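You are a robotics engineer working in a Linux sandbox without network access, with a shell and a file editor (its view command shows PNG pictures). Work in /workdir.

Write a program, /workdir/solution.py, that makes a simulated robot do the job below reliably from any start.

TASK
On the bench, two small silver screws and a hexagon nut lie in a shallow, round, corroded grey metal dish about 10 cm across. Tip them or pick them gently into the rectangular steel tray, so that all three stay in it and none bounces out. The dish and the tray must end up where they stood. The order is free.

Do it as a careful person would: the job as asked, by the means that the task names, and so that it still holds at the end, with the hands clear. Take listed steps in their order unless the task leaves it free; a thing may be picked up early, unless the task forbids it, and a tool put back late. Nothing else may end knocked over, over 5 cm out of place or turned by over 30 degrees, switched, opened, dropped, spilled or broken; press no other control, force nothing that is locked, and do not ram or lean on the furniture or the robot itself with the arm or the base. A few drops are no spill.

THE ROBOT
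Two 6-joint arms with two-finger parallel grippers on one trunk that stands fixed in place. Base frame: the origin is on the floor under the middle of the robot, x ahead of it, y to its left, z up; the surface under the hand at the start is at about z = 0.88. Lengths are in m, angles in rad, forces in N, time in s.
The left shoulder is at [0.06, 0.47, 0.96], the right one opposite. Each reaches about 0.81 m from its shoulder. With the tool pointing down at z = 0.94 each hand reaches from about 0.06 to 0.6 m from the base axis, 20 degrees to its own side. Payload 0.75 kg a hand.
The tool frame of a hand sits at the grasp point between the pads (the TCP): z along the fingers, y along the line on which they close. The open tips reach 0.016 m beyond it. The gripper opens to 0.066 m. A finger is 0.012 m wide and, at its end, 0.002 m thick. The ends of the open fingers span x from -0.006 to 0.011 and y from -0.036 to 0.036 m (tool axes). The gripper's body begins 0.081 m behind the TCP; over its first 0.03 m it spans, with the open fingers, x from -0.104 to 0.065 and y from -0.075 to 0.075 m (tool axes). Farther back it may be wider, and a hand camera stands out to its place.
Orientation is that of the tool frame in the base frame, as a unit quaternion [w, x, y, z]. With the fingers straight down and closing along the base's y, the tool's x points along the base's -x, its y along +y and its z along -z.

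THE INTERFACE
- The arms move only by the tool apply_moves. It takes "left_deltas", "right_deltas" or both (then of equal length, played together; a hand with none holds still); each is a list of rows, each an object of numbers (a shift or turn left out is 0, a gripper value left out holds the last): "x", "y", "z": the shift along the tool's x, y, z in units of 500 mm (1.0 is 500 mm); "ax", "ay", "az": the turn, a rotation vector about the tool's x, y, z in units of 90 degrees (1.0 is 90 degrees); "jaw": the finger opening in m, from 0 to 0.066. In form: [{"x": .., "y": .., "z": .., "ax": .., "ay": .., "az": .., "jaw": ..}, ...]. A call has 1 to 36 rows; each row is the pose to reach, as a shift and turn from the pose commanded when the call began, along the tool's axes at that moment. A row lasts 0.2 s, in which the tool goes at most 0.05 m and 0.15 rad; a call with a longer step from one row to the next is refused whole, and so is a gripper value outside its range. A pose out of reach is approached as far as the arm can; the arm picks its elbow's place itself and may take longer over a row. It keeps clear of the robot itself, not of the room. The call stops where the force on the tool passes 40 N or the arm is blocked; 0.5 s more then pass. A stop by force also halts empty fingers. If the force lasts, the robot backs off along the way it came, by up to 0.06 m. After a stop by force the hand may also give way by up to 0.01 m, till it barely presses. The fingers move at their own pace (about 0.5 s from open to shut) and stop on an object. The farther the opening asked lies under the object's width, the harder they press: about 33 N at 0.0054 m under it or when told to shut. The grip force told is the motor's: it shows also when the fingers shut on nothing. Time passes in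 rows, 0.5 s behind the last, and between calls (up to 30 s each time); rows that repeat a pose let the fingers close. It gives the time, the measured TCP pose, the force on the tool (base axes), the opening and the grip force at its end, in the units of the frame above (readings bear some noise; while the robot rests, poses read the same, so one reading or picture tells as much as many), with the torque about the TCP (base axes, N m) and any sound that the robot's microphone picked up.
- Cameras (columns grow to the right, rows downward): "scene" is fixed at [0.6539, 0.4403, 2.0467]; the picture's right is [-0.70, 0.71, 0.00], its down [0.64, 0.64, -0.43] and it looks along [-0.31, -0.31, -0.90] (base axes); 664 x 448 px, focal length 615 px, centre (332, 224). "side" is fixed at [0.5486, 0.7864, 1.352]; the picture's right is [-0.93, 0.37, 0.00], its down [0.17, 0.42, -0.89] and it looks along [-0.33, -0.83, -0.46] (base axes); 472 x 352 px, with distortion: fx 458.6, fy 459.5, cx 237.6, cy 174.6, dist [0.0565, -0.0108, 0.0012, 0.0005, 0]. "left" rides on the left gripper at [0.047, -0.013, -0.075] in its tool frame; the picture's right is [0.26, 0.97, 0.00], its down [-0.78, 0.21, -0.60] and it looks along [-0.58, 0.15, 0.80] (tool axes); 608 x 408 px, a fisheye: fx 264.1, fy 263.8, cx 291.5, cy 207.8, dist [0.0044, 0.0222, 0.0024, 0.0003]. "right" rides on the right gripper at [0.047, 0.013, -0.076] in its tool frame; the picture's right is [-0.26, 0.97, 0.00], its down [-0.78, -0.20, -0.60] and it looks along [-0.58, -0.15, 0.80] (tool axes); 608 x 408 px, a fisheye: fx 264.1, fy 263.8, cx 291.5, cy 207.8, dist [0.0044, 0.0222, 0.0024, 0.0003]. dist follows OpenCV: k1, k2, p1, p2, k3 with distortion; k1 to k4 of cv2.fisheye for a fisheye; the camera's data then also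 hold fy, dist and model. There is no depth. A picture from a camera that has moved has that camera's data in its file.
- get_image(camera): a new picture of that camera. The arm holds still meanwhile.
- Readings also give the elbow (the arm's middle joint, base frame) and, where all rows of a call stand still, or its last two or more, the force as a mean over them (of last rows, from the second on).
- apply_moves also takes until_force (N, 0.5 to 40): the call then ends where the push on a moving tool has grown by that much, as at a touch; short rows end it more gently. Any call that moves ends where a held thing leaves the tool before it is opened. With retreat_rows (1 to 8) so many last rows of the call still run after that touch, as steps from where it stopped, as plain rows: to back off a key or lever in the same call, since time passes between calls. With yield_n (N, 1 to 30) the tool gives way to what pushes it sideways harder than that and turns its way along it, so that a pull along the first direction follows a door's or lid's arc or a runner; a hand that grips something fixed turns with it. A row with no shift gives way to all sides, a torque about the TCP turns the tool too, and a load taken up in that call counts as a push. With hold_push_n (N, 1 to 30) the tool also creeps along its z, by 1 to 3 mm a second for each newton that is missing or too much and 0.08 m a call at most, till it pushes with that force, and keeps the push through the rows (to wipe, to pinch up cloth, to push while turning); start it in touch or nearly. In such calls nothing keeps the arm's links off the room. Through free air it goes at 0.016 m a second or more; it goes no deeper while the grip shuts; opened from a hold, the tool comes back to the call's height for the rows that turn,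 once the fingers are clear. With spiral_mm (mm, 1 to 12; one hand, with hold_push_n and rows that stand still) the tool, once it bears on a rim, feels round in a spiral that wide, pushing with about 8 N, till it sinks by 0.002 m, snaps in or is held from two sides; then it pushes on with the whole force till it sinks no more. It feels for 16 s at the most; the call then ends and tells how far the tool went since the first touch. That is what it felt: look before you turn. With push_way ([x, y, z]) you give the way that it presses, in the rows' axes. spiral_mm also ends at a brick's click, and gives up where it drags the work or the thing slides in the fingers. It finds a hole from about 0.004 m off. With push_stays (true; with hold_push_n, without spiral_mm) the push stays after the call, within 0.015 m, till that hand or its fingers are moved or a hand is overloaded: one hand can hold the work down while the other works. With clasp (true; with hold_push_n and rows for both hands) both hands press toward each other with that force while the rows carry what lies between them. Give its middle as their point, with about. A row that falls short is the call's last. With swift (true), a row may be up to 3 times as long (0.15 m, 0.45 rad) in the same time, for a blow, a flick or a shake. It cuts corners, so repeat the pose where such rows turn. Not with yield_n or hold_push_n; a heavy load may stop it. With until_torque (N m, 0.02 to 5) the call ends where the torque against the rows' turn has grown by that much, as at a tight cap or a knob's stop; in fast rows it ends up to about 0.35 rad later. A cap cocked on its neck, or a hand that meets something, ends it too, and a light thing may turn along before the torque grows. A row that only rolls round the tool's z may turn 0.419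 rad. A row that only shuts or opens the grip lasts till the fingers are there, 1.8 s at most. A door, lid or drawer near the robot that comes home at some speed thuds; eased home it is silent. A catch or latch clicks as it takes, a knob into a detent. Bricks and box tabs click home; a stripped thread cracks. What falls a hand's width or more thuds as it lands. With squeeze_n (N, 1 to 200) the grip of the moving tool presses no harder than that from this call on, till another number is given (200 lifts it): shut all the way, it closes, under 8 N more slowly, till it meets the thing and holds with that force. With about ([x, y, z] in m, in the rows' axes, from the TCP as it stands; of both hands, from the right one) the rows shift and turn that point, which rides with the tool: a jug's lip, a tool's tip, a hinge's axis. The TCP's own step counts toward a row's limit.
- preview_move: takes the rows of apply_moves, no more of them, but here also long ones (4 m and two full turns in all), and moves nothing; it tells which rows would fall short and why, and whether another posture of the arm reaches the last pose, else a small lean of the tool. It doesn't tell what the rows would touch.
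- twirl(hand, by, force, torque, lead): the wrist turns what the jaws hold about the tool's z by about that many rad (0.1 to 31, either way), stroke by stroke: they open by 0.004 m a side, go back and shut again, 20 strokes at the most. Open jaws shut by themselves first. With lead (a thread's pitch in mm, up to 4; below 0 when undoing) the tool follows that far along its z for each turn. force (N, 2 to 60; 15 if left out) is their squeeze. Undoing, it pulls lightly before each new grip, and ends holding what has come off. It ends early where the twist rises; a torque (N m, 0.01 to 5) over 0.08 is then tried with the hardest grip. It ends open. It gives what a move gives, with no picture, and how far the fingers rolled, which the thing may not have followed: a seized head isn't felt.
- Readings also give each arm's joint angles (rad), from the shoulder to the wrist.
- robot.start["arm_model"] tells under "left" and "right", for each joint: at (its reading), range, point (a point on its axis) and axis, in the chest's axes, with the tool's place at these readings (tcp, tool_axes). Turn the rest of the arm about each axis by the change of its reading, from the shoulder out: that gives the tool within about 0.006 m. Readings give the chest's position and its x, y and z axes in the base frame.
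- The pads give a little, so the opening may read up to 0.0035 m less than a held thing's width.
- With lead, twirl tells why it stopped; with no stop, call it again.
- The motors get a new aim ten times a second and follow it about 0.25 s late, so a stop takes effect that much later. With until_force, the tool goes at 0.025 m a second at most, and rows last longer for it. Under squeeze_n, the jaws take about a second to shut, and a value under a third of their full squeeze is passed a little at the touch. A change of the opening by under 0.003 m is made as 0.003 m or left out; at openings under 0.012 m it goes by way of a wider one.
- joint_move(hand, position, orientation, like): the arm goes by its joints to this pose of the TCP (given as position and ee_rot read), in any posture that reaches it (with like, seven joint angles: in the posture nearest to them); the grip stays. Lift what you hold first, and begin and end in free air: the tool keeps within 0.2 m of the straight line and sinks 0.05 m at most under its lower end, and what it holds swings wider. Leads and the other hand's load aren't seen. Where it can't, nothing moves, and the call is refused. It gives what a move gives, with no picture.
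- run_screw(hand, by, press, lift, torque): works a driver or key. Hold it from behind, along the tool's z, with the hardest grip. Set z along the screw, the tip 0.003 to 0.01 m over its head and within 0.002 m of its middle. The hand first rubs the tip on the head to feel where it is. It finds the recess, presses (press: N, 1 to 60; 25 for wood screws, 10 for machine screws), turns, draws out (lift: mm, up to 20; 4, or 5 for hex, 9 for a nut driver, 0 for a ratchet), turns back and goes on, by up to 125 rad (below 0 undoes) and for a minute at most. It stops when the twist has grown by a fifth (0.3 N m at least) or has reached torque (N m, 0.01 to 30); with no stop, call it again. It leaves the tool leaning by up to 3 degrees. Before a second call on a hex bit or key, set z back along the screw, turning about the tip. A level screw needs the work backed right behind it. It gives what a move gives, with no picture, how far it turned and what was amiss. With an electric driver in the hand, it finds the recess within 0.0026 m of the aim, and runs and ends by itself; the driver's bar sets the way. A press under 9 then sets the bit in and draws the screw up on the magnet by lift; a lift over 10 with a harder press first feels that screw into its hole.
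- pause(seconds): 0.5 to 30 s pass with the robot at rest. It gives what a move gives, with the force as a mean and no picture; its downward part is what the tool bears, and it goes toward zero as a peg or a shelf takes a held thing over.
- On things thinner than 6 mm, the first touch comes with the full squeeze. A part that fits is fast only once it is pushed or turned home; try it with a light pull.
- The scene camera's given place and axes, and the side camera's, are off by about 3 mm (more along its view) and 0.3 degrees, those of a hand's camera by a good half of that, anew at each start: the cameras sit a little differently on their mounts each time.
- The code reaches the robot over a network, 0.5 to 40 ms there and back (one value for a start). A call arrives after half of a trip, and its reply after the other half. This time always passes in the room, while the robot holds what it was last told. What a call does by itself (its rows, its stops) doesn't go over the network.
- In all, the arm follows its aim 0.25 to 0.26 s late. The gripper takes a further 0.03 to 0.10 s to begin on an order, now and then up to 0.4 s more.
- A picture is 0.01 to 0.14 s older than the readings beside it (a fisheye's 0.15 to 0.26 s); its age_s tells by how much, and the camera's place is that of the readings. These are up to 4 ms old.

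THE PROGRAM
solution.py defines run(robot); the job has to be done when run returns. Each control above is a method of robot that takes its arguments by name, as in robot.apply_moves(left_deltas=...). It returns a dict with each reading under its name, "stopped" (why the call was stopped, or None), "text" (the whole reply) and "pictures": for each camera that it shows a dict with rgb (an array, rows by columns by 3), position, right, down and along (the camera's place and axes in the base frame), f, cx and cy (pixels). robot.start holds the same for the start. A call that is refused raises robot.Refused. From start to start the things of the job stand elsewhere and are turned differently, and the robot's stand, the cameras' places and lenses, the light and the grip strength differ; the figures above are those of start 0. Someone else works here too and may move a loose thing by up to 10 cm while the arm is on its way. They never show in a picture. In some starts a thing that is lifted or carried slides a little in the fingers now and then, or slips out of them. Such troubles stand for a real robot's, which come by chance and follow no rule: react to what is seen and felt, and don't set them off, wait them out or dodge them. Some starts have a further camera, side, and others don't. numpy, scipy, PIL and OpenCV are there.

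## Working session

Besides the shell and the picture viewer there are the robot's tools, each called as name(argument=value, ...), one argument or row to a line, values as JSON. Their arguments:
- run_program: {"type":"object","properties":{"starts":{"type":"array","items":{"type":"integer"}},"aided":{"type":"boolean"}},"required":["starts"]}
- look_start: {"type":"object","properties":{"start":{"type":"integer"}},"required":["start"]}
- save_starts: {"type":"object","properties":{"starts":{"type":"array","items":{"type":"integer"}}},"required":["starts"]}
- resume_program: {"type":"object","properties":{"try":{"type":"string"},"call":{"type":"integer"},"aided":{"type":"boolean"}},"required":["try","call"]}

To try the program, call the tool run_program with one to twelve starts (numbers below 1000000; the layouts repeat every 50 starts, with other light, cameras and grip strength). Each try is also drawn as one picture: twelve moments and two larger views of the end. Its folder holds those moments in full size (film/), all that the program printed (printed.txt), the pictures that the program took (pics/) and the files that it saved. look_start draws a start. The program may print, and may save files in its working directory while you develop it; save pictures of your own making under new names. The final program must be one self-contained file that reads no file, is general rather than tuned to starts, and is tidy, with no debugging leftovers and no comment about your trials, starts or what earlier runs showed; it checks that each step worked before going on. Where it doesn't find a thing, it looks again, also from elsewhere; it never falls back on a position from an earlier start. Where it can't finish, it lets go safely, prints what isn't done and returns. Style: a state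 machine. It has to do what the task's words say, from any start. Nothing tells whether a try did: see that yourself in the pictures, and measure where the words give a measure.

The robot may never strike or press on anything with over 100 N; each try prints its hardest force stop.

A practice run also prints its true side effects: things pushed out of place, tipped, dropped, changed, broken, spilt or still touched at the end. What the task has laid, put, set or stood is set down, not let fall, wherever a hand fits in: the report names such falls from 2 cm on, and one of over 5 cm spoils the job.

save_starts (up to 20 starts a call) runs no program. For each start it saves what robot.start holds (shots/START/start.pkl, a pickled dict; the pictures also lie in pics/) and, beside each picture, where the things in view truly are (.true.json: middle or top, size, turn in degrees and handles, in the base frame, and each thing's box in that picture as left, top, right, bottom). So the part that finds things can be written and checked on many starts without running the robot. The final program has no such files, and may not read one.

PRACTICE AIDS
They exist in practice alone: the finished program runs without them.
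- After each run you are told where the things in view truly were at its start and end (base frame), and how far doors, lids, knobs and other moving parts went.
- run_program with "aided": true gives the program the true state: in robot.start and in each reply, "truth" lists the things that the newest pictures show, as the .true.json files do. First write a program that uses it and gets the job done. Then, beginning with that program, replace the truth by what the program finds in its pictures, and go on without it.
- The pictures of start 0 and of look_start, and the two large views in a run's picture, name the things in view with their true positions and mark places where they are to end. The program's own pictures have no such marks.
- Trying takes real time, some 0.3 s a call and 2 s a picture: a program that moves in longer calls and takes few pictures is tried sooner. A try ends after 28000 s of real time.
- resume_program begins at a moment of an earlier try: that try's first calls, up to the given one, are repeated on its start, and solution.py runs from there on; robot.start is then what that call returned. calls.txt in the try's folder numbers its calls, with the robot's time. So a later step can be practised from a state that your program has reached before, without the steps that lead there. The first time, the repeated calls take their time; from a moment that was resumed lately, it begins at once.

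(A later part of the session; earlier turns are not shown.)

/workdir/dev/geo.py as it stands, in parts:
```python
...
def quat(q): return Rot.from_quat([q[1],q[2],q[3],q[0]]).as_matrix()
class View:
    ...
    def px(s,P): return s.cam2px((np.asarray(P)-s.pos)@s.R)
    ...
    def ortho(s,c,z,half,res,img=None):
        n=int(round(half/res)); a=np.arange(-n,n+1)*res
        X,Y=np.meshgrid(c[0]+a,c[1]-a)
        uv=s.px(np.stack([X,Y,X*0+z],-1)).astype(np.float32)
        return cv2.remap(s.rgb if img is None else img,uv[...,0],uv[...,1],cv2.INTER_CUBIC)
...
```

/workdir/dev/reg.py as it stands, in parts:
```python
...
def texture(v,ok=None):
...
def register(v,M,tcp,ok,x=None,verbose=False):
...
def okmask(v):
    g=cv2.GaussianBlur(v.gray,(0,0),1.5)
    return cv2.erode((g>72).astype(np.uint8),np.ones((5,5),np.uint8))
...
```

View /tmp/m.png

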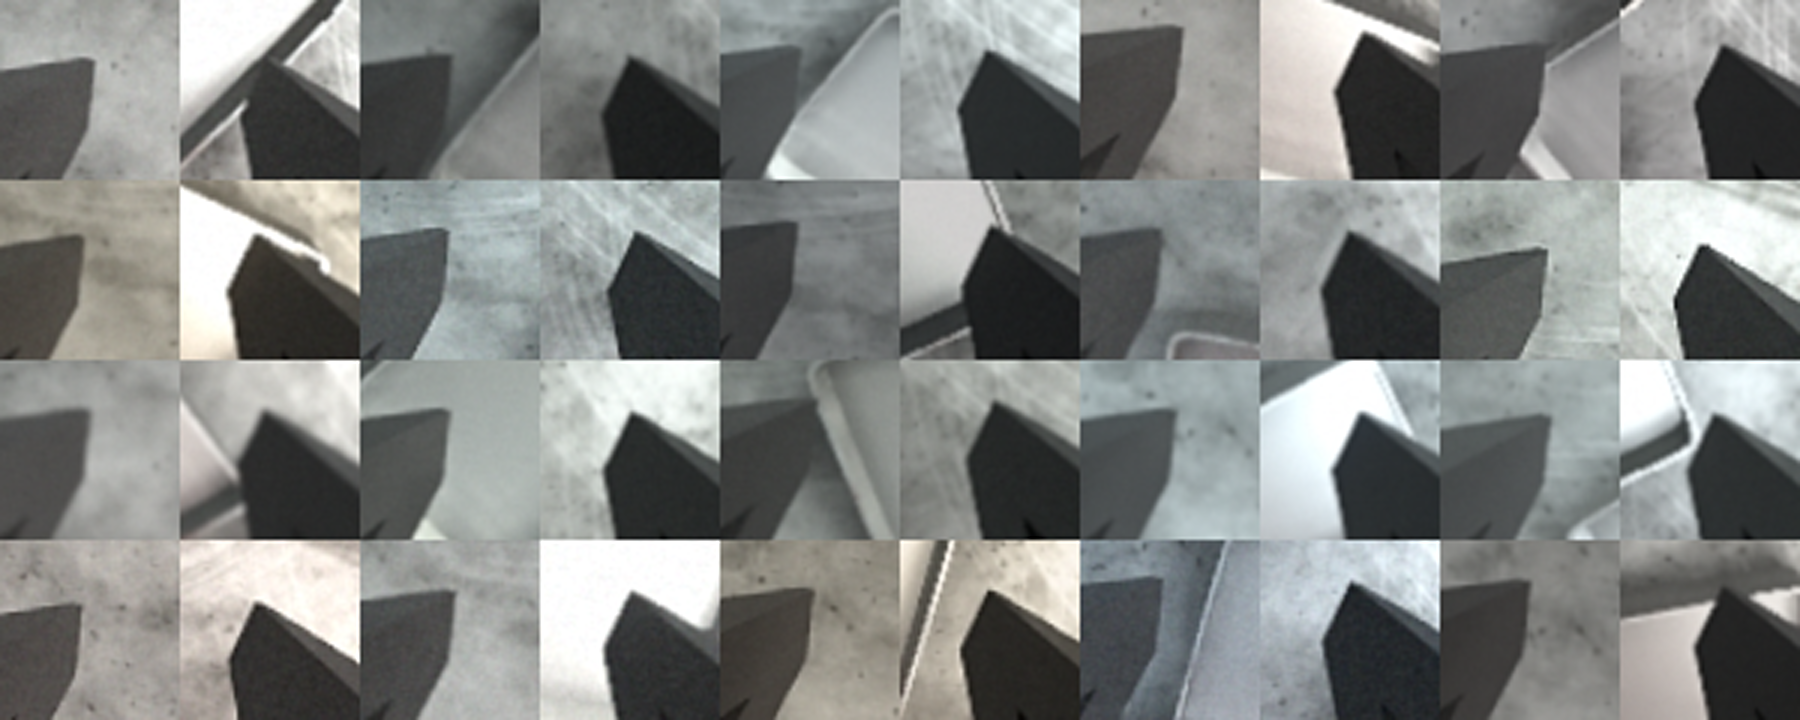

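```bash
cd /workdir; cat > /tmp/a.py <<'E'
import sys; sys.path.insert(0,'dev')
from reg import *
rows=[]
for s in (0,1,6,9):
    log=pickle.load(open(f'runs/004_start{s}/log.pkl','rb'))
    D=[t for t in log[0]['truth'] if 'plate' in t['name']][0]['centre']
    M,_=texture(View(log[0]['pictures']['scene']))
    P=[(a,o) for a,o in zip(log[1:],log[2:]) if 'left' in o['pictures']]
    ims=[]
    for k in (1,3,4,15,16):
        a,o=P[k];v=View(o['pictures']['left']);register(v,M,np.array(a['left_position']),okmask(v))
        ims.append(v.ortho(D,.892,.06,.00033))
    rows.append(np.hstack(ims))
cv2.imwrite('/tmp/m.png',np.vstack(rows)[...,::-1])
E
python3 /tmp/a.py
```

```text
(no output)
```

View /tmp/m.png

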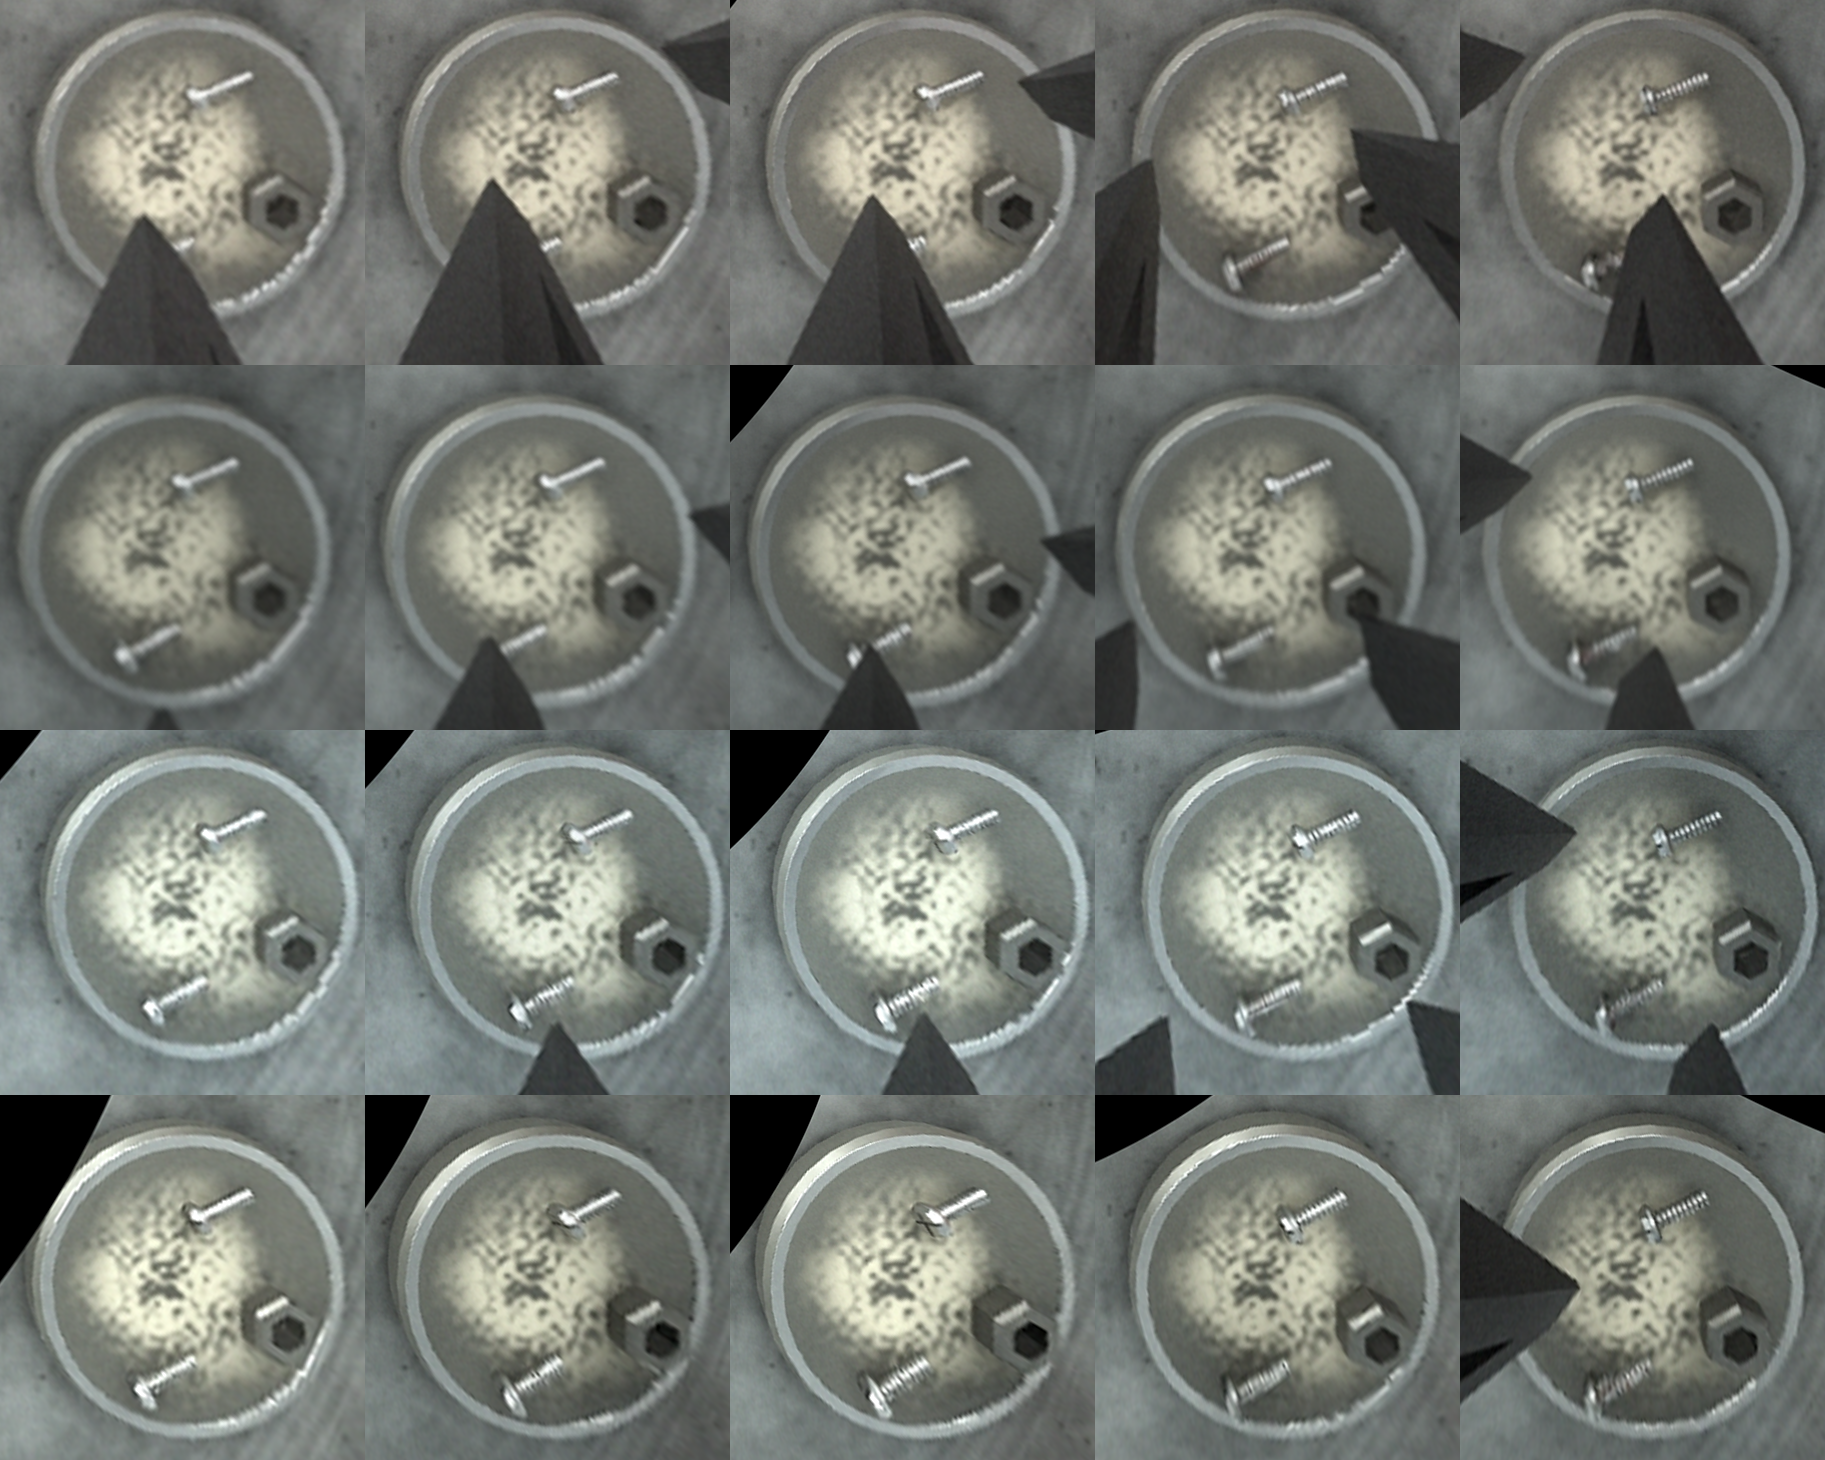

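```bash
cd /workdir; cat > dev/fing.py <<'E'
from geo import *
from scipy.optimize import least_squares
from scipy.ndimage import map_coordinates
np.set_printoptions(precision=2,suppress=True,linewidth=200)
def toolview(a,p,side):
    v=View(p);R=quat(a[side+'_ee_rot']);t=np.array(a[side+'_position']);v.pos=R.T@(v.pos-t);v.R=R.T@v.R;return v
def lines(m,w,sg):
    xa,xb,z,sb,sa,sy,th=m
    y=sg*w/2
    a=np.array([xa,y,z]);b=np.array([xb,y,z])
    o=np.array([xa,y+sg*th,z])
    return [(a,b,.2,.8),(b,b+.02*np.array([-sb,0,-1]),.1,.8),(o,o+.02*np.array([sa,sg*sy,-1]),.15,1)]
def pts(m,w):
    P=[];T=[]
    for sg in (-1,1):
        for k,(a,b,t0,t1) in enumerate(lines(m,w,sg)):
            for t in np.linspace(t0,t1,8): P.append(a+(b-a)*t);T.append((b-a)*sg*(1 if k==2 else -1))
    return np.array(P),np.array(T)
def meas(v,m,w,off,S):
    P,T=pts(m,w);P=P+off;u=v.px(P);t=v.px(P+T*.01)-u;t/=np.linalg.norm(t,axis=1)[:,None];n=np.c_[t[:,1],-t[:,0]]
    s=np.arange(-S,S+.1,.25);g=cv2.GaussianBlur(v.gray,(0,0),.8)
    q=u[:,None]+n[:,None]*s[None,:,None];pr=map_coordinates(g,[q[...,1],q[...,0]],order=1)
    d=np.gradient(pr,axis=1);k=d.argmax(1);return u+n*s[k][:,None],n,d.max(1)*4
if __name__=='__main__':
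    log=pickle.load(open(f'runs/005_start1/log.pkl','rb'))
    I=[i for i,o in enumerate(log) if i and 'left' in o['pictures']][:4]
    V=[(toolview(log[i-1],log[i]['pictures']['left'],'left'),log[i-1]['left_gripper_width']) for i in I]
    m=np.array([.0075,-.002,.0152,.3,.42,.25,.001])
    for S in (8,5,3,2):
        M=[meas(v,m,w,np.zeros(3),S) for v,w in V]
        f=lambda m:np.concatenate([((v.px(pts(m,w)[0])-u)*n).sum(1)*(st>4) for (v,w),(u,n,st) in zip(V,M)])
        r=least_squares(f,m,loss='cauchy',f_scale=.5,x_scale=[.001]*3+[.1]*3+[.001]);m=r.x;print(m*1000,np.median(abs(r.fun)))
    ims=[]
    for (v,w),(u,n,st) in zip(V,M):
        im=cv2.resize(v.rgb,None,fx=3,fy=3,interpolation=cv2.INTER_CUBIC)
        for p in v.px(pts(m,w)[0]): cv2.circle(im,tuple(((p+.5)*3-.5).round().astype(int).tolist()),1,(255,0,0),-1)
        ims.append(im[360:720,420:1320])
    cv2.imwrite('/tmp/m.png',np.vstack([np.hstack(ims[:2]),np.hstack(ims[2:])])[...,::-1])
    for side in ('left','right'):
        O=[];C=[]
        for s in range(40):
            d=pickle.load(open(f'shots/{s}/start.pkl','rb'));v=toolview(d,d['pictures'][side],side);w=d[side+'_gripper_width'];off=np.zeros(3)
            for S in (9,5,3):
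                u,n,st=meas(v,m,w,off,S);P=pts(m,w)[0]
                r=least_squares(lambda o:((v.px(P+o/1000)-u)*n).sum(1)*(st>3),off*1000,loss='cauchy',f_scale=.7);off=r.x/1000
            O.append(np.r_[off*1000,np.median(abs(r.fun))]);C.append(v.pos*1000)
        O=np.array(O);C=np.array(C);print(side,O.mean(0),O.std(0),abs(O-O.mean(0)).max(0),'given',C.mean(0),C.std(0),'true',(C-O[:,:3]).std(0))
E
python3 dev/fing.py
```

```text
[  7.71  -2.28  14.41 120.45 268.98 675.67  39.59] 0.38739106680130764
[    4.8     -2.19    14.4    136.59   708.71 -2091.58    48.71] 0.24255693418340152
[ 29.57  -2.17  14.2  145.63 117.77 426.68 -45.55] 0.1427082601120273
[ 49.05  -2.36  14.26 124.02 117.77 426.68 -45.55] 0.0
left [ 0.04 -0.66 -0.09  0.16] [1.62 0.99 3.32 0.18] [3.62 2.35 8.23 0.81] given [ 47.19 -12.58 -76.42] [0.26 0.29 0.24] true [1.6  0.94 3.34]
right [0.72 0.11 1.63 0.14] [1.62 1.03 4.18 0.1 ] [ 4.12  2.49 13.53  0.23] given [ 47.17  12.54 -75.21] [0.16 0.18 0.19] true [1.61 0.99 4.22]
```

View /tmp/m.png

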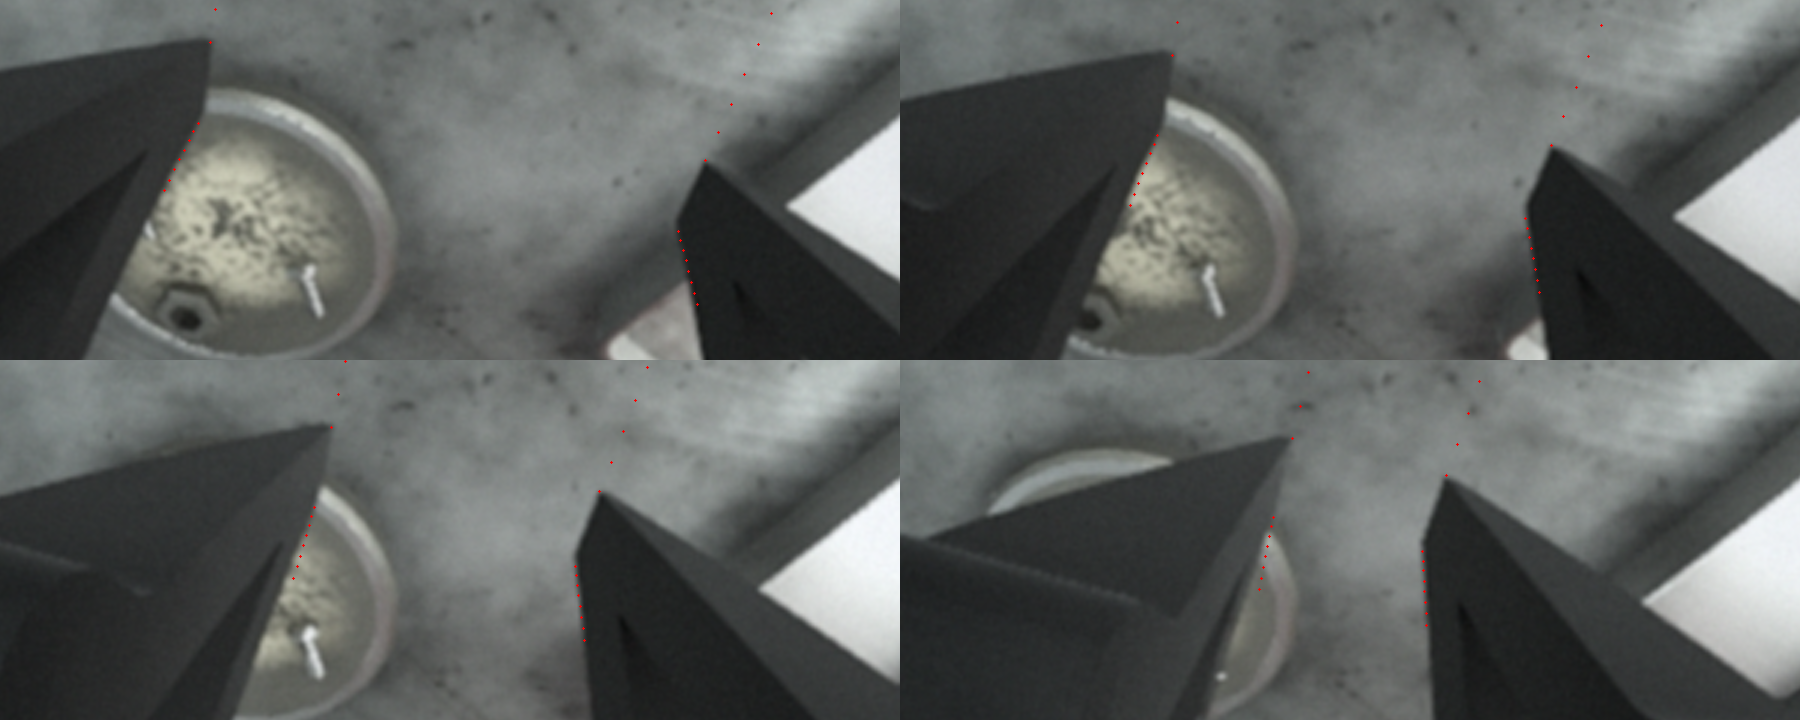

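```bash
cd /workdir; python3 - <<'E'
s=open('dev/fing.py').read()
s=s.replace("""    m=np.array([.0075,-.002,.0152,.3,.42,.25,.001])
    for S in (8,5,3,2):""","""    best=max((sum(meas(v,[.0075,-.002,.0148,.15,sa,sy,.0005],w,np.zeros(3),2)[2].sum() for v,w in V),sa,sy) for sa in np.arange(0,.9,.08) for sy in np.arange(0,.9,.08));print(best)
    m=np.array([.0075,-.002,.0148,.15,best[1],best[2],.0005])
    for S in (4,3,2):""")
s=s.replace("for (v,w),(u,n,st) in zip(V,M)])\n","for (v,w),(u,n,st) in zip(V,M)]+[[(m[6]-.0005)*3e3]])\n")
open('dev/fing.py','w').write(s)
E
python3 dev/fing.py
```

```text
(np.float32(4038.0513), np.float64(0.08), np.float64(0.88))
[  8.22  -2.22  14.4  137.08 204.9  418.11   0.5 ] 0.39657842843267077
[  8.29  -2.22  14.41 131.01 150.44 589.91   0.51] 0.41356693421904306
[  8.26  -2.18  14.4  142.07 156.79 570.24   0.51] 0.34410020458261337
left [ 0.44 -0.55  0.82  0.27] [1.61 1.14 1.38 0.03] [4.03 2.9  3.26 0.12] given [ 47.19 -12.58 -76.42] [0.26 0.29 0.24] true [1.62 1.03 1.4 ]
right [ 0.9  -0.04  1.85  0.26] [1.62 1.05 1.82 0.08] [4.46 2.26 4.41 0.27] given [ 47.17  12.54 -75.21] [0.16 0.18 0.19] true [1.6  1.01 1.85]
```

```bash
cd /workdir; mkdir -p src; cat > src/a_head.py <<'E'
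"""Moves two screws and a nut from the round dish into the steel tray, one by one.

The arm's readings are too coarse for such small parts, so every picture of a hand camera is
matched with a map of the bench top, drawn from the scene camera.  That tells where the fingers
truly are.  All places below are in the frame of that map; lengths are in m, angles in rad.
"""
from dataclasses import dataclass
from functools import lru_cache

import cv2
import numpy as np
from scipy.ndimage import map_coordinates
from scipy.optimize import least_squares
from scipy.spatial.transform import Rotation

BENCH_Z = 0.88
WORK_LOW, WORK_HIGH = np.array([0.15, -0.50]), np.array([0.75, 0.65])

DISH_RADIUS, DISH_FACE_RADIUS, DISH_Z = 0.052, 0.047, BENCH_Z + 0.012
TRAY_HALF, TRAY_RIM_Z, TRAY_FLOOR_Z = np.array([0.075, 0.050]), BENCH_Z + 0.022, BENCH_Z + 0.003
SCREW_LENGTH, HEAD_LENGTH, HEAD_RADIUS, SHANK_RADIUS = 0.022, 0.0035, 0.005, 0.0022
NUT_FLATS, NUT_HOLE, NUT_HEIGHT = 0.019, 0.010, 0.008

JAW_OPEN = 0.066
TIP_NEAR = np.array([0.0088, 0.0, 0.0157])    # corners of a finger's end, in the tool frame
TIP_FAR = np.array([-0.0016, 0.0, 0.0157])
UP = np.array([0.0, 0.0, 1.0])


class Trouble(Exception):
    """A step did not work."""


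# ---------------------------------------------------------------- geometry

def turn(vector):
    return cv2.Rodrigues(np.asarray(vector, float))[0]


def turn_between(start, end):
    """The rotation vector, in the base frame, that takes one orientation to another."""
    return Rotation.from_matrix(end @ start.T).as_rotvec()


def direction(angle):
    return np.array([np.cos(angle), np.sin(angle)])


def bearing(vector):
    return float(np.arctan2(vector[1], vector[0]))


def wrapped(angle, period=2 * np.pi):
    return (angle + period / 2) % period - period / 2


def norm(vector):
    return np.linalg.norm(vector, axis=-1)


def point(xy, z):
    return np.array([xy[0], xy[1], z])


def tool_axes(heading, tilt):
    """Fingers down and leaning forward along the heading; they close level, across it."""
    return turn(UP * heading) @ turn([0.0, -tilt, 0.0]) @ np.diag([-1.0, 1.0, -1.0])


class Grid:
    """A level raster: columns run along x, rows along y."""

    def __init__(self, low, high, step):
        self.low, self.step = np.asarray(low, float), step
        self.size = tuple(int(n) + 1 for n in np.round((np.asarray(high) - self.low) / step))

    @classmethod
    def around(cls, middle, half, step):
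        half = round(half / step) * step
        return cls(np.asarray(middle[:2]) - half, np.asarray(middle[:2]) + half, step)

    def places(self, fine=1):
        x, y = ((np.arange(n * fine) - (fine - 1) / 2) * self.step / fine for n in self.size)
        return np.stack(np.meshgrid(x, y), -1) + self.low

    def place(self, cell):
        return self.low + np.asarray(cell, float) * self.step

    def cell(self, xy):
        return (np.asarray(xy) - self.low) / self.step


def blur(image, sigma, mask=None):
    if mask is None:
        return cv2.GaussianBlur(image, (0, 0), sigma)
    return blur(image * mask, sigma) / (blur(mask, sigma) + 1e-6)


def correlate(image, kernel):
    return cv2.filter2D(image, -1, kernel.astype(np.float32), borderType=cv2.BORDER_CONSTANT)


# ---------------------------------------------------------------- cameras

class View:
    """A picture with its camera."""

    def __init__(self, picture):
        self.rgb = np.asarray(picture["rgb"])
        self.grey = cv2.cvtColor(self.rgb, cv2.COLOR_RGB2GRAY).astype(np.float32)
        self.position = np.array(picture["position"], float)
        axes = np.array([picture["right"], picture["down"], picture["along"]], float).T
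        self.axes = Rotation.from_matrix(axes).as_matrix()
        self.focal = np.array([picture["f"], picture.get("fy", picture["f"])])
        self.centre = np.array([picture["cx"], picture["cy"]])
        self.dist = np.asarray(picture.get("dist", np.zeros(5)), float)
        self.fisheye = picture.get("model") == "fisheye"
        lit = (blur(self.grey, 2) > 14).astype(np.uint8)
        self.clear = cv2.erode(lit, np.ones((9, 9), np.uint8)).astype(np.float32)

    def pixels(self, points):
        return self.lens((np.asarray(points) - self.position) @ self.axes)

    def lens(self, local):
        k = self.dist
        if self.fisheye:
            aside = np.hypot(local[..., 0], local[..., 1]) + 1e-12
            angle = np.arctan2(aside, local[..., 2])
            a2 = angle * angle
            bent = angle * (1 + a2 * (k[0] + a2 * (k[1] + a2 * (k[2] + a2 * k[3]))))
            return local[..., :2] * (bent / aside)[..., None] * self.focal + self.centre
        flat = np.clip(local[..., :2] / np.maximum(local[..., 2:], 1e-6), -1.5, 1.5)
        x, y = flat[..., 0], flat[..., 1]
        r2 = x * x + y * y
        gain = 1 + r2 * (k[0] + r2 * (k[1] + r2 * k[4]))
        bent = np.stack([x * gain + 2 * k[2] * x * y + k[3] * (r2 + 2 * x * x),
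                         y * gain + 2 * k[3] * x * y + k[2] * (r2 + 2 * y * y)], -1)
        return bent * self.focal + self.centre

    def from_above(self, grid, z, image=None, fine=1):
        """The picture laid flat on the plane at height z, and a mask of where it shows that."""
        places = grid.places(fine)
        rays = np.dstack([places, np.full(places.shape[:2], z)]) - self.position
        where = self.lens(rays @ self.axes).astype(np.float32)
        flat, seen = (cv2.remap(layer, where, None, cv2.INTER_LINEAR)
                      for layer in (self.grey if image is None else image, self.clear))
        seen *= -rays[..., 2] > 0.28 * norm(rays)
        flat, seen = (cv2.resize(layer, grid.size, interpolation=cv2.INTER_AREA)
                      for layer in (flat, seen))
        return flat, (seen > 0.99).astype(np.float32)

    def slant(self, xy, z):
        """How far a point seems to shift on the plane z for each metre that it lies higher."""
        return (np.asarray(xy) - self.position[:2]) / (self.position[2] - z)


def finger_edges(width, sign):
    """One finger's outline near its end, as pairs of points: the end, the inner and outer edge."""
    aside = np.array([0.0, sign * width / 2, 0.0])
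    near, far = TIP_NEAR + aside, TIP_FAR + aside
    outer = near + [0.0, sign * 0.0005, 0.0]
    return ((near, far), (far, far + [-0.0028, 0.0, -0.02]),
            (outer, outer + [0.0031, sign * 0.0114, -0.02]))


def mask_fingers(view, lens_place, lens_axes, width):
    """Takes the fingers out of the view's clear area."""
    height, length = view.grey.shape
    hidden = np.zeros((height, length), np.uint8)
    along = np.linspace(0, 1, 8)[:, None]
    for sign in (-1, 1):
        _, (far, inner), (near, outer) = finger_edges(width, sign)
        inner = view.lens((far + along * 4 * (inner - far) - lens_place) @ lens_axes)
        outer = view.lens((near + along * 3.5 * (outer - near) + along ** 2 * [0.008, 0, 0]
                           - lens_place) @ lens_axes)
        border = length if sign > 0 else 0
        corners = [[border, outer[-1, 1]], [border, height], [inner[-1, 0], height]]
        outline = np.vstack([outer, corners, inner[::-1]])
        cv2.fillPoly(hidden, [outline.round().astype(np.int32)], 1)
    view.clear *= 1 - cv2.dilate(hidden, np.ones((7, 7), np.uint8))


def fit_lens_place(view, lens_place, lens_axes, width):
    """Where the hand's camera sits in the tool frame, by the fingertips; None if they are unclear."""
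    points, tangents = [], []
    for sign in (-1, 1):
        for (start, end), way in zip(finger_edges(width, sign), (-sign, -sign, sign)):
            points += [start + t * (end - start) for t in np.linspace(0.18, 0.82, 8)]
            tangents += [0.01 * way * (end - start)] * 8
    points, tangents = np.array(points), np.array(tangents)
    smooth = blur(np.log(view.grey + 20), 0.8)
    shift = np.zeros(3)

    def project(shift_mm, these=points):
        return view.lens((these - lens_place - shift_mm / 1000) @ lens_axes)

    for reach in (12, 6, 3):
        pixels = project(shift)
        normals = (project(shift, points + tangents) - pixels)[:, ::-1] * [1, -1]
        normals /= norm(normals)[:, None]
        steps = np.arange(-reach, reach + 0.1, 0.25)
        probes = pixels[:, None] + normals[:, None] * steps[:, None]
        rise = np.gradient(map_coordinates(smooth, [probes[..., 1], probes[..., 0]], order=1), axis=1)
        found = pixels + normals * steps[rise.argmax(1), None]
        fit = least_squares(lambda s: np.r_[((project(s) - found) * normals).sum(1), s / 4],
                            shift, loss="cauchy", f_scale=0.7)
        shift = fit.x
    if np.mean(np.abs(fit.fun[:-3]) < 1.0) < 0.8 or norm(shift) > 8:
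        return None
    return lens_place + shift / 1000


# ---------------------------------------------------------------- the bench as a landmark

class BenchMap:
    """The stains and scratches of the bench top, seen from above."""

    GRID = Grid(WORK_LOW - 0.03, WORK_HIGH + 0.03, 0.0015)
    SPREAD = np.array([0.008] * 3 + [0.07] * 3)    # how far readings lie from the truth

    def __init__(self, view, raised):
        self.texture, self.known = self.flatten(view, self.GRID, raised)

    @staticmethod
    def flatten(view, grid, raised):
        """The bench's texture at even contrast, without what the raised things hide."""
        flat, seen = view.from_above(grid, BENCH_Z, np.log(view.grey + 8), fine=2)
        for thing in raised:
            foot = thing.outline()
            top = foot + view.slant(foot, thing.top) * (thing.top - BENCH_Z)
            hull = cv2.convexHull(grid.cell(np.vstack([foot, top])).round().astype(np.int32))
            cv2.fillConvexPoly(seen, hull, 0)
            cv2.polylines(seen, [hull], True, 0, 5)
        band = blur(flat, 0.9, seen) - blur(flat, 5, seen)
        return band / np.sqrt(blur(band * band, 6, seen) + 1e-4) * seen, seen

    def extend(self, view, raised):
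        """Fills blank areas of the map from a view whose place is known."""
        texture, seen = self.flatten(view, self.GRID, raised)
        new = (seen > 0) & (self.known == 0)
        self.texture[new], self.known[new] = texture[new], 1

    def matches(self, view, raised, search, half):
        """Pairs of bench points: where the view puts a patch, and where the map has it."""
        first = np.maximum(self.GRID.cell(view.position[:2] - 0.33).astype(int), 0)
        last = np.minimum(self.GRID.cell(view.position[:2] + 0.33).astype(int),
                          np.array(self.GRID.size) - 1)
        grid = Grid(self.GRID.place(first), self.GRID.place(last), self.GRID.step)
        texture, seen = self.flatten(view, grid, raised)
        cover = cv2.blur(seen, (2 * half + 1,) * 2)
        chart, wide = self.texture[first[1]:, first[0]:], half + search
        pairs = []
        for row in range(wide, grid.size[1] - wide, half):
            for col in range(wide, grid.size[0] - wide, half):
                if cover[row, col] < 0.8:
                    continue
                fits = cv2.matchTemplate(chart[row - wide:row + wide + 1, col - wide:col + wide + 1],
                                         texture[row - half:row + half + 1, col - half:col + half + 1],
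                                         cv2.TM_CCOEFF_NORMED)
                _, best, _, (x, y) = cv2.minMaxLoc(fits)
                if best > 0.5 and 0 < min(x, y) and max(x, y) < 2 * search:
                    peak = [0.5 * (a - c) / (a - 2 * b + c - 1e-9)
                            for a, b, c in (fits[y, x - 1:x + 2], fits[y - 1:y + 2, x])]
                    pairs.append([[col, row], np.array([col + x, row + y]) - search + peak])
        places = grid.place(np.reshape(pairs, (-1, 2, 2)))
        return np.concatenate([places, np.full((len(places), 2, 1), BENCH_Z)], -1)

    def locate(self, view, tcp, guess, raised):
        """Corrects the view's place; returns that shift and turn about the TCP, or None."""
        read_position, read_axes = view.position, view.axes
        rng = np.random.default_rng(0)
        error = np.array(guess, float)

        def placed(error):
            rotation = turn(error[3:])
            return tcp + error[:3] + rotation @ (read_position - tcp), rotation @ read_axes

        for search, half, slack in ((22, 11, 3.0), (7, 9, 1.3), (3, 8, 1.3)):
            view.position, view.axes = placed(error)
            pairs = self.matches(view, raised, search, half)
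            if len(pairs) < 8:
                return None
            rays = (pairs[:, 0] - view.position) @ view.axes
            rays /= norm(rays)[:, None]

            def misses(error):
                position, axes = placed(error)
                return np.cross(rays @ axes.T, pairs[:, 1] - position) / 0.0006

            miss = misses(error)
            slope = np.stack([misses(error + 1e-5 * e) - miss for e in np.eye(6)], -1) / 1e-5

            def solve(weights):
                rows = (slope * weights[:, None, None]).reshape(-1, 6)
                return np.linalg.solve(rows.T @ rows + np.diag(self.SPREAD ** -2),
                                       -rows.T @ (miss * weights[:, None]).ravel()
                                       - error / self.SPREAD ** 2)

            def agreement(step):
                return 1 / (1 + (norm(miss + slope @ step) / slack) ** 2)

            trials = [solve((rng.permutation(len(pairs)) < 3).astype(float)) for _ in range(150)]
            step = max(trials, key=lambda step: agreement(step).sum())
            for _ in range(8):
                step = solve(agreement(step))
            error = error + step
        agreed = agreement(step) > 0.3
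        if agreed.sum() < 25 or agreed.mean() < 0.5 or np.any(np.abs(error) > 4 * self.SPREAD):
            return None
        view.position, view.axes = placed(error)
        return error


# ---------------------------------------------------------------- the dish and the tray

@dataclass
class Dish:
    xy: np.ndarray
    score: float = 0.0
    top = DISH_Z

    def outline(self):
        return self.xy + DISH_RADIUS * direction(np.linspace(0, 2 * np.pi, 24)).T

    def depth(self, xy):
        """How far inside the edge a place lies; below zero outside."""
        return DISH_RADIUS - norm(xy - self.xy)


@dataclass
class Tray:
    xy: np.ndarray
    angle: float
    score: float = 0.0
    top = TRAY_RIM_Z

    def place(self, local):
        return self.xy + np.asarray(local) @ turn(UP * self.angle)[:2, :2].T

    def outline(self):
        return self.place(TRAY_HALF * [[1, 1], [-1, 1], [-1, -1], [1, -1]])

    def depth(self, xy):
        """How far inside the edge a place lies; below zero outside."""
        return (TRAY_HALF - np.abs((xy - self.xy) @ turn(UP * self.angle)[:2, :2])).min(-1)


def edge_field(flat, seen, sigma, floor):
    """Edge directions as doubled-angle vectors: of length one on a clean edge, else short."""
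    smooth = blur(flat, sigma, seen)
    gy, gx = np.gradient(smooth)
    seen = cv2.erode(seen, np.ones((3, 3), np.uint8))
    energy = blur(gx * gx + gy * gy, sigma) + floor ** 2
    return blur(gx * gx - gy * gy, sigma) / energy * seen, blur(2 * gx * gy, sigma) / energy * seen


def splat(cells, weights, half):
    """A kernel that holds the weights at cells counted from its middle."""
    kernel = np.zeros((2 * half + 1,) * 2)
    base = np.floor(cells).astype(int)
    for corner in ((0, 0), (0, 1), (1, 0), (1, 1)):
        share = (1 - np.abs(cells - base - corner)).prod(1)
        np.add.at(kernel, tuple((base + corner + half).T[::-1]), weights * share)
    return kernel


def edge_score(field, offsets, normals, step):
    """For each cell, how well an outline about it runs along the edges (1 at best)."""
    half = int(np.abs(offsets).max() / step) + 2
    return sum(correlate(layer, splat(offsets / step, wave(2 * normals) / len(normals), half))
               for layer, wave in zip(field, (np.cos, np.sin)))


def best_cell(scores, grid):
    _, score, _, cell = cv2.minMaxLoc(scores)
    return score, grid.place(cell)


def find_dish(view, grid):
    """The best fit of the dish: a light ring round a face with a pale middle."""
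    flat, seen = view.from_above(grid, DISH_Z, np.log(view.grey + 8), fine=2)
    field = edge_field(flat, seen, 0.8, 0.008)
    angles = np.linspace(0, 2 * np.pi, 160, endpoint=False)
    half = int(0.06 / grid.step) + 2

    def ring(image, radius):
        return correlate(image, splat(radius * direction(angles).T / grid.step, 1 / len(angles), half))

    def shade(*radii):
        return sum(ring(flat * seen, r) for r in radii) / (sum(ring(seen, r) for r in radii) + 1e-3)

    edges = sum(edge_score(field, radius * direction(angles).T, angles, grid.step)
                for radius in (DISH_FACE_RADIUS, DISH_RADIUS)) / 2
    face = shade(0.041, 0.044)
    light_ring = np.clip((shade(0.0495) - face) / 0.1, 0, 1)
    pale_middle = np.clip((shade(0.010, 0.016, 0.022) - face) / 0.15, 0, 1)
    score, xy = best_cell(edges * np.sqrt(light_ring * pale_middle), grid)
    return Dish(xy, score)


def find_tray(view, grid, angles):
    """The best fit of the tray: a rectangular rim round a plain floor."""
    flat, seen = view.from_above(grid, TRAY_RIM_Z, np.log(view.grey + 8), fine=2)
    field = edge_field(flat, seen, 0.8, 0.006)
    long, short = TRAY_HALF - 0.001
    sides = [((x, s * short), np.pi / 2) for x in np.arange(-0.066, 0.067, 0.001) for s in (-1, 1)]
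    sides += [((s * long, y), 0.0) for y in np.arange(-0.041, 0.042, 0.001) for s in (-1, 1)]
    offsets, normals = (np.array(column) for column in zip(*sides))
    best = None
    for angle in angles:
        rim = Tray(np.zeros(2), angle).place(offsets)
        score, xy = best_cell(edge_score(field, rim, normals + angle, grid.step), grid)
        if best is None or score > best.score:
            best = Tray(xy, angle, score)
    return best
E
cat > dev/t_outline.py <<'E'
import sys,pickle,json,glob,time
exec(open('src/a_head.py').read())
def truth(s):
    th={}
    for f in glob.glob(f'shots/{s}/pics/*.true.json'):
        for t in json.load(open(f))['things']: th[t['name']]=t
    return th
G=Grid(WORK_LOW,WORK_HIGH,.0015)
for s in range(40):
    d=pickle.load(open(f'shots/{s}/start.pkl','rb'));th=truth(s);v=View(d['pictures']['scene']);t=time.time()
    D=find_dish(v,G);T=find_tray(v,G,np.radians(np.arange(0,180,2.5)))
    eD=norm(D.xy-th['corroded end plate']['centre'][:2]);eT=norm(T.xy-th['steel parts tray']['centre'][:2])
    px=v.pixels([point(p,.88) for p in np.vstack([D.outline(),Tray(np.array(th['steel parts tray']['centre'][:2]),np.radians(th['steel parts tray']['yaw'])).outline()])])
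    m=min(px.min(),(np.array([664,448])-px).min())
    v.clear*=1
    for th_ in (D,T):
        c=v.pixels(point(th_.xy,.89));cv2.circle(v.clear,tuple(c.astype(int).tolist()),int(.07*v.focal[0]/(v.position[2]-.88)),0,-1)
    print(s,'D %.2f (%.2f) %.0f  T %.2f (%.2f) %.0f a %.0f m %d'%(D.score,find_dish(v,G).score,eD*1e3,T.score,find_tray(v,G,np.radians(np.arange(0,180,5))).score,eT*1e3,wrapped(np.degrees(T.angle)-th['steel parts tray']['yaw'],180),m),end=' | ' if s%2==0 else '\n')
print(time.time()-t)
E
python3 dev/t_outline.py
```

```text
0 D 0.92 (0.43) 7  T 0.95 (0.53) 7 a -2 m 52 | 1 D 0.92 (0.49) 2  T 0.98 (0.50) 5 a 0 m 32
2 D 0.95 (0.41) 9  T 0.78 (0.49) 11 a 0 m 34 | 3 D 0.93 (0.38) 4  T 0.96 (0.54) 3 a 0 m 0
4 D 0.94 (0.31) 4  T 0.57 (0.52) 4 a 0 m 101 | 5 D 0.94 (0.44) 6  T 0.96 (0.51) 6 a 0 m 48
6 D 0.96 (0.32) 8  T 0.87 (0.59) 12 a 0 m 118 | 7 D 0.93 (0.43) 2  T 0.95 (0.69) 3 a 0 m 29
8 D 0.94 (0.40) 4  T 0.77 (0.68) 8 a 2 m 76 | 9 D 0.95 (0.52) 3  T 0.90 (0.72) 4 a -1 m -12
10 D 0.88 (0.26) 6  T 0.98 (0.53) 8 a 0 m 55 | 11 D 0.94 (0.35) 6  T 0.75 (0.62) 3 a 2 m 130
12 D 0.93 (0.32) 7  T 0.96 (0.71) 7 a 2 m 38 | 13 D 0.93 (0.43) 4  T 0.97 (0.50) 6 a -2 m 81
14 D 0.96 (0.35) 4  T 0.98 (0.70) 3 a 1 m 30 | 15 D 0.93 (0.43) 5  T 0.91 (0.67) 1 a 0 m 35
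16 D 0.94 (0.32) 6  T 0.73 (0.50) 9 a -2 m 77 | 17 D 0.93 (0.28) 2  T 0.98 (0.49) 4 a -2 m 53
18 D 0.95 (0.39) 2  T 0.97 (0.49) 3 a 0 m 81 | 19 D 0.92 (0.41) 8  T 0.86 (0.53) 9 a 1 m 132
20 D 0.95 (0.42) 3  T 0.98 (0.56) 5 a 0 m 28 | 21 D 0.93 (0.25) 5  T 0.92 (0.49) 6 a 1 m 44
22 D 0.96 (0.40) 1  T 0.73 (0.57) 2 a 0 m 114 | 23 D 0.92 (0.30) 2  T 0.97 (0.49) 3 a 1 m 34
24 D 0.92 (0.43) 7  T 0.53 (0.49) 148 a -22 m 70 | 25 D 0.93 (0.44) 4  T 0.79 (0.49) 3 a 1 m 46
26 D 0.93 (0.37) 8  T 0.73 (0.46) 7 a 4 m 34 | 27 D 0.91 (0.41) 7  T 0.56 (0.48) 159 a -23 m 92
28 D 0.93 (0.37) 10  T 0.89 (0.47) 9 a -0 m 27 | 29 D 0.75 (0.39) 5  T 0.95 (0.62) 6 a 2 m 51
30 D 0.96 (0.42) 8  T 0.95 (0.62) 8 a 0 m 19 | 31 D 0.96 (0.32) 3  T 0.97 (0.57) 5 a 0 m 129
32 D 0.92 (0.26) 7  T 0.75 (0.49) 6 a 1 m 72 | 33 D 0.94 (0.29) 4  T 0.76 (0.47) 7 a -2 m 57
34 D 0.95 (0.36) 7  T 0.58 (0.56) 6 a 0 m 75 | 35 D 0.86 (0.44) 4  T 0.90 (0.55) 1 a -0 m 151
36 D 0.92 (0.42) 3  T 0.69 (0.59) 5 a 1 m 89 | 37 D 0.80 (0.45) 6  T 0.84 (0.63) 4 a 0 m 167
38 D 0.95 (0.44) 4  T 0.88 (0.51) 3 a -2 m 57 | 39 D 0.93 (0.43) 1  T 0.79 (0.51) 2 a 0 m 99
6.145805597305298
```

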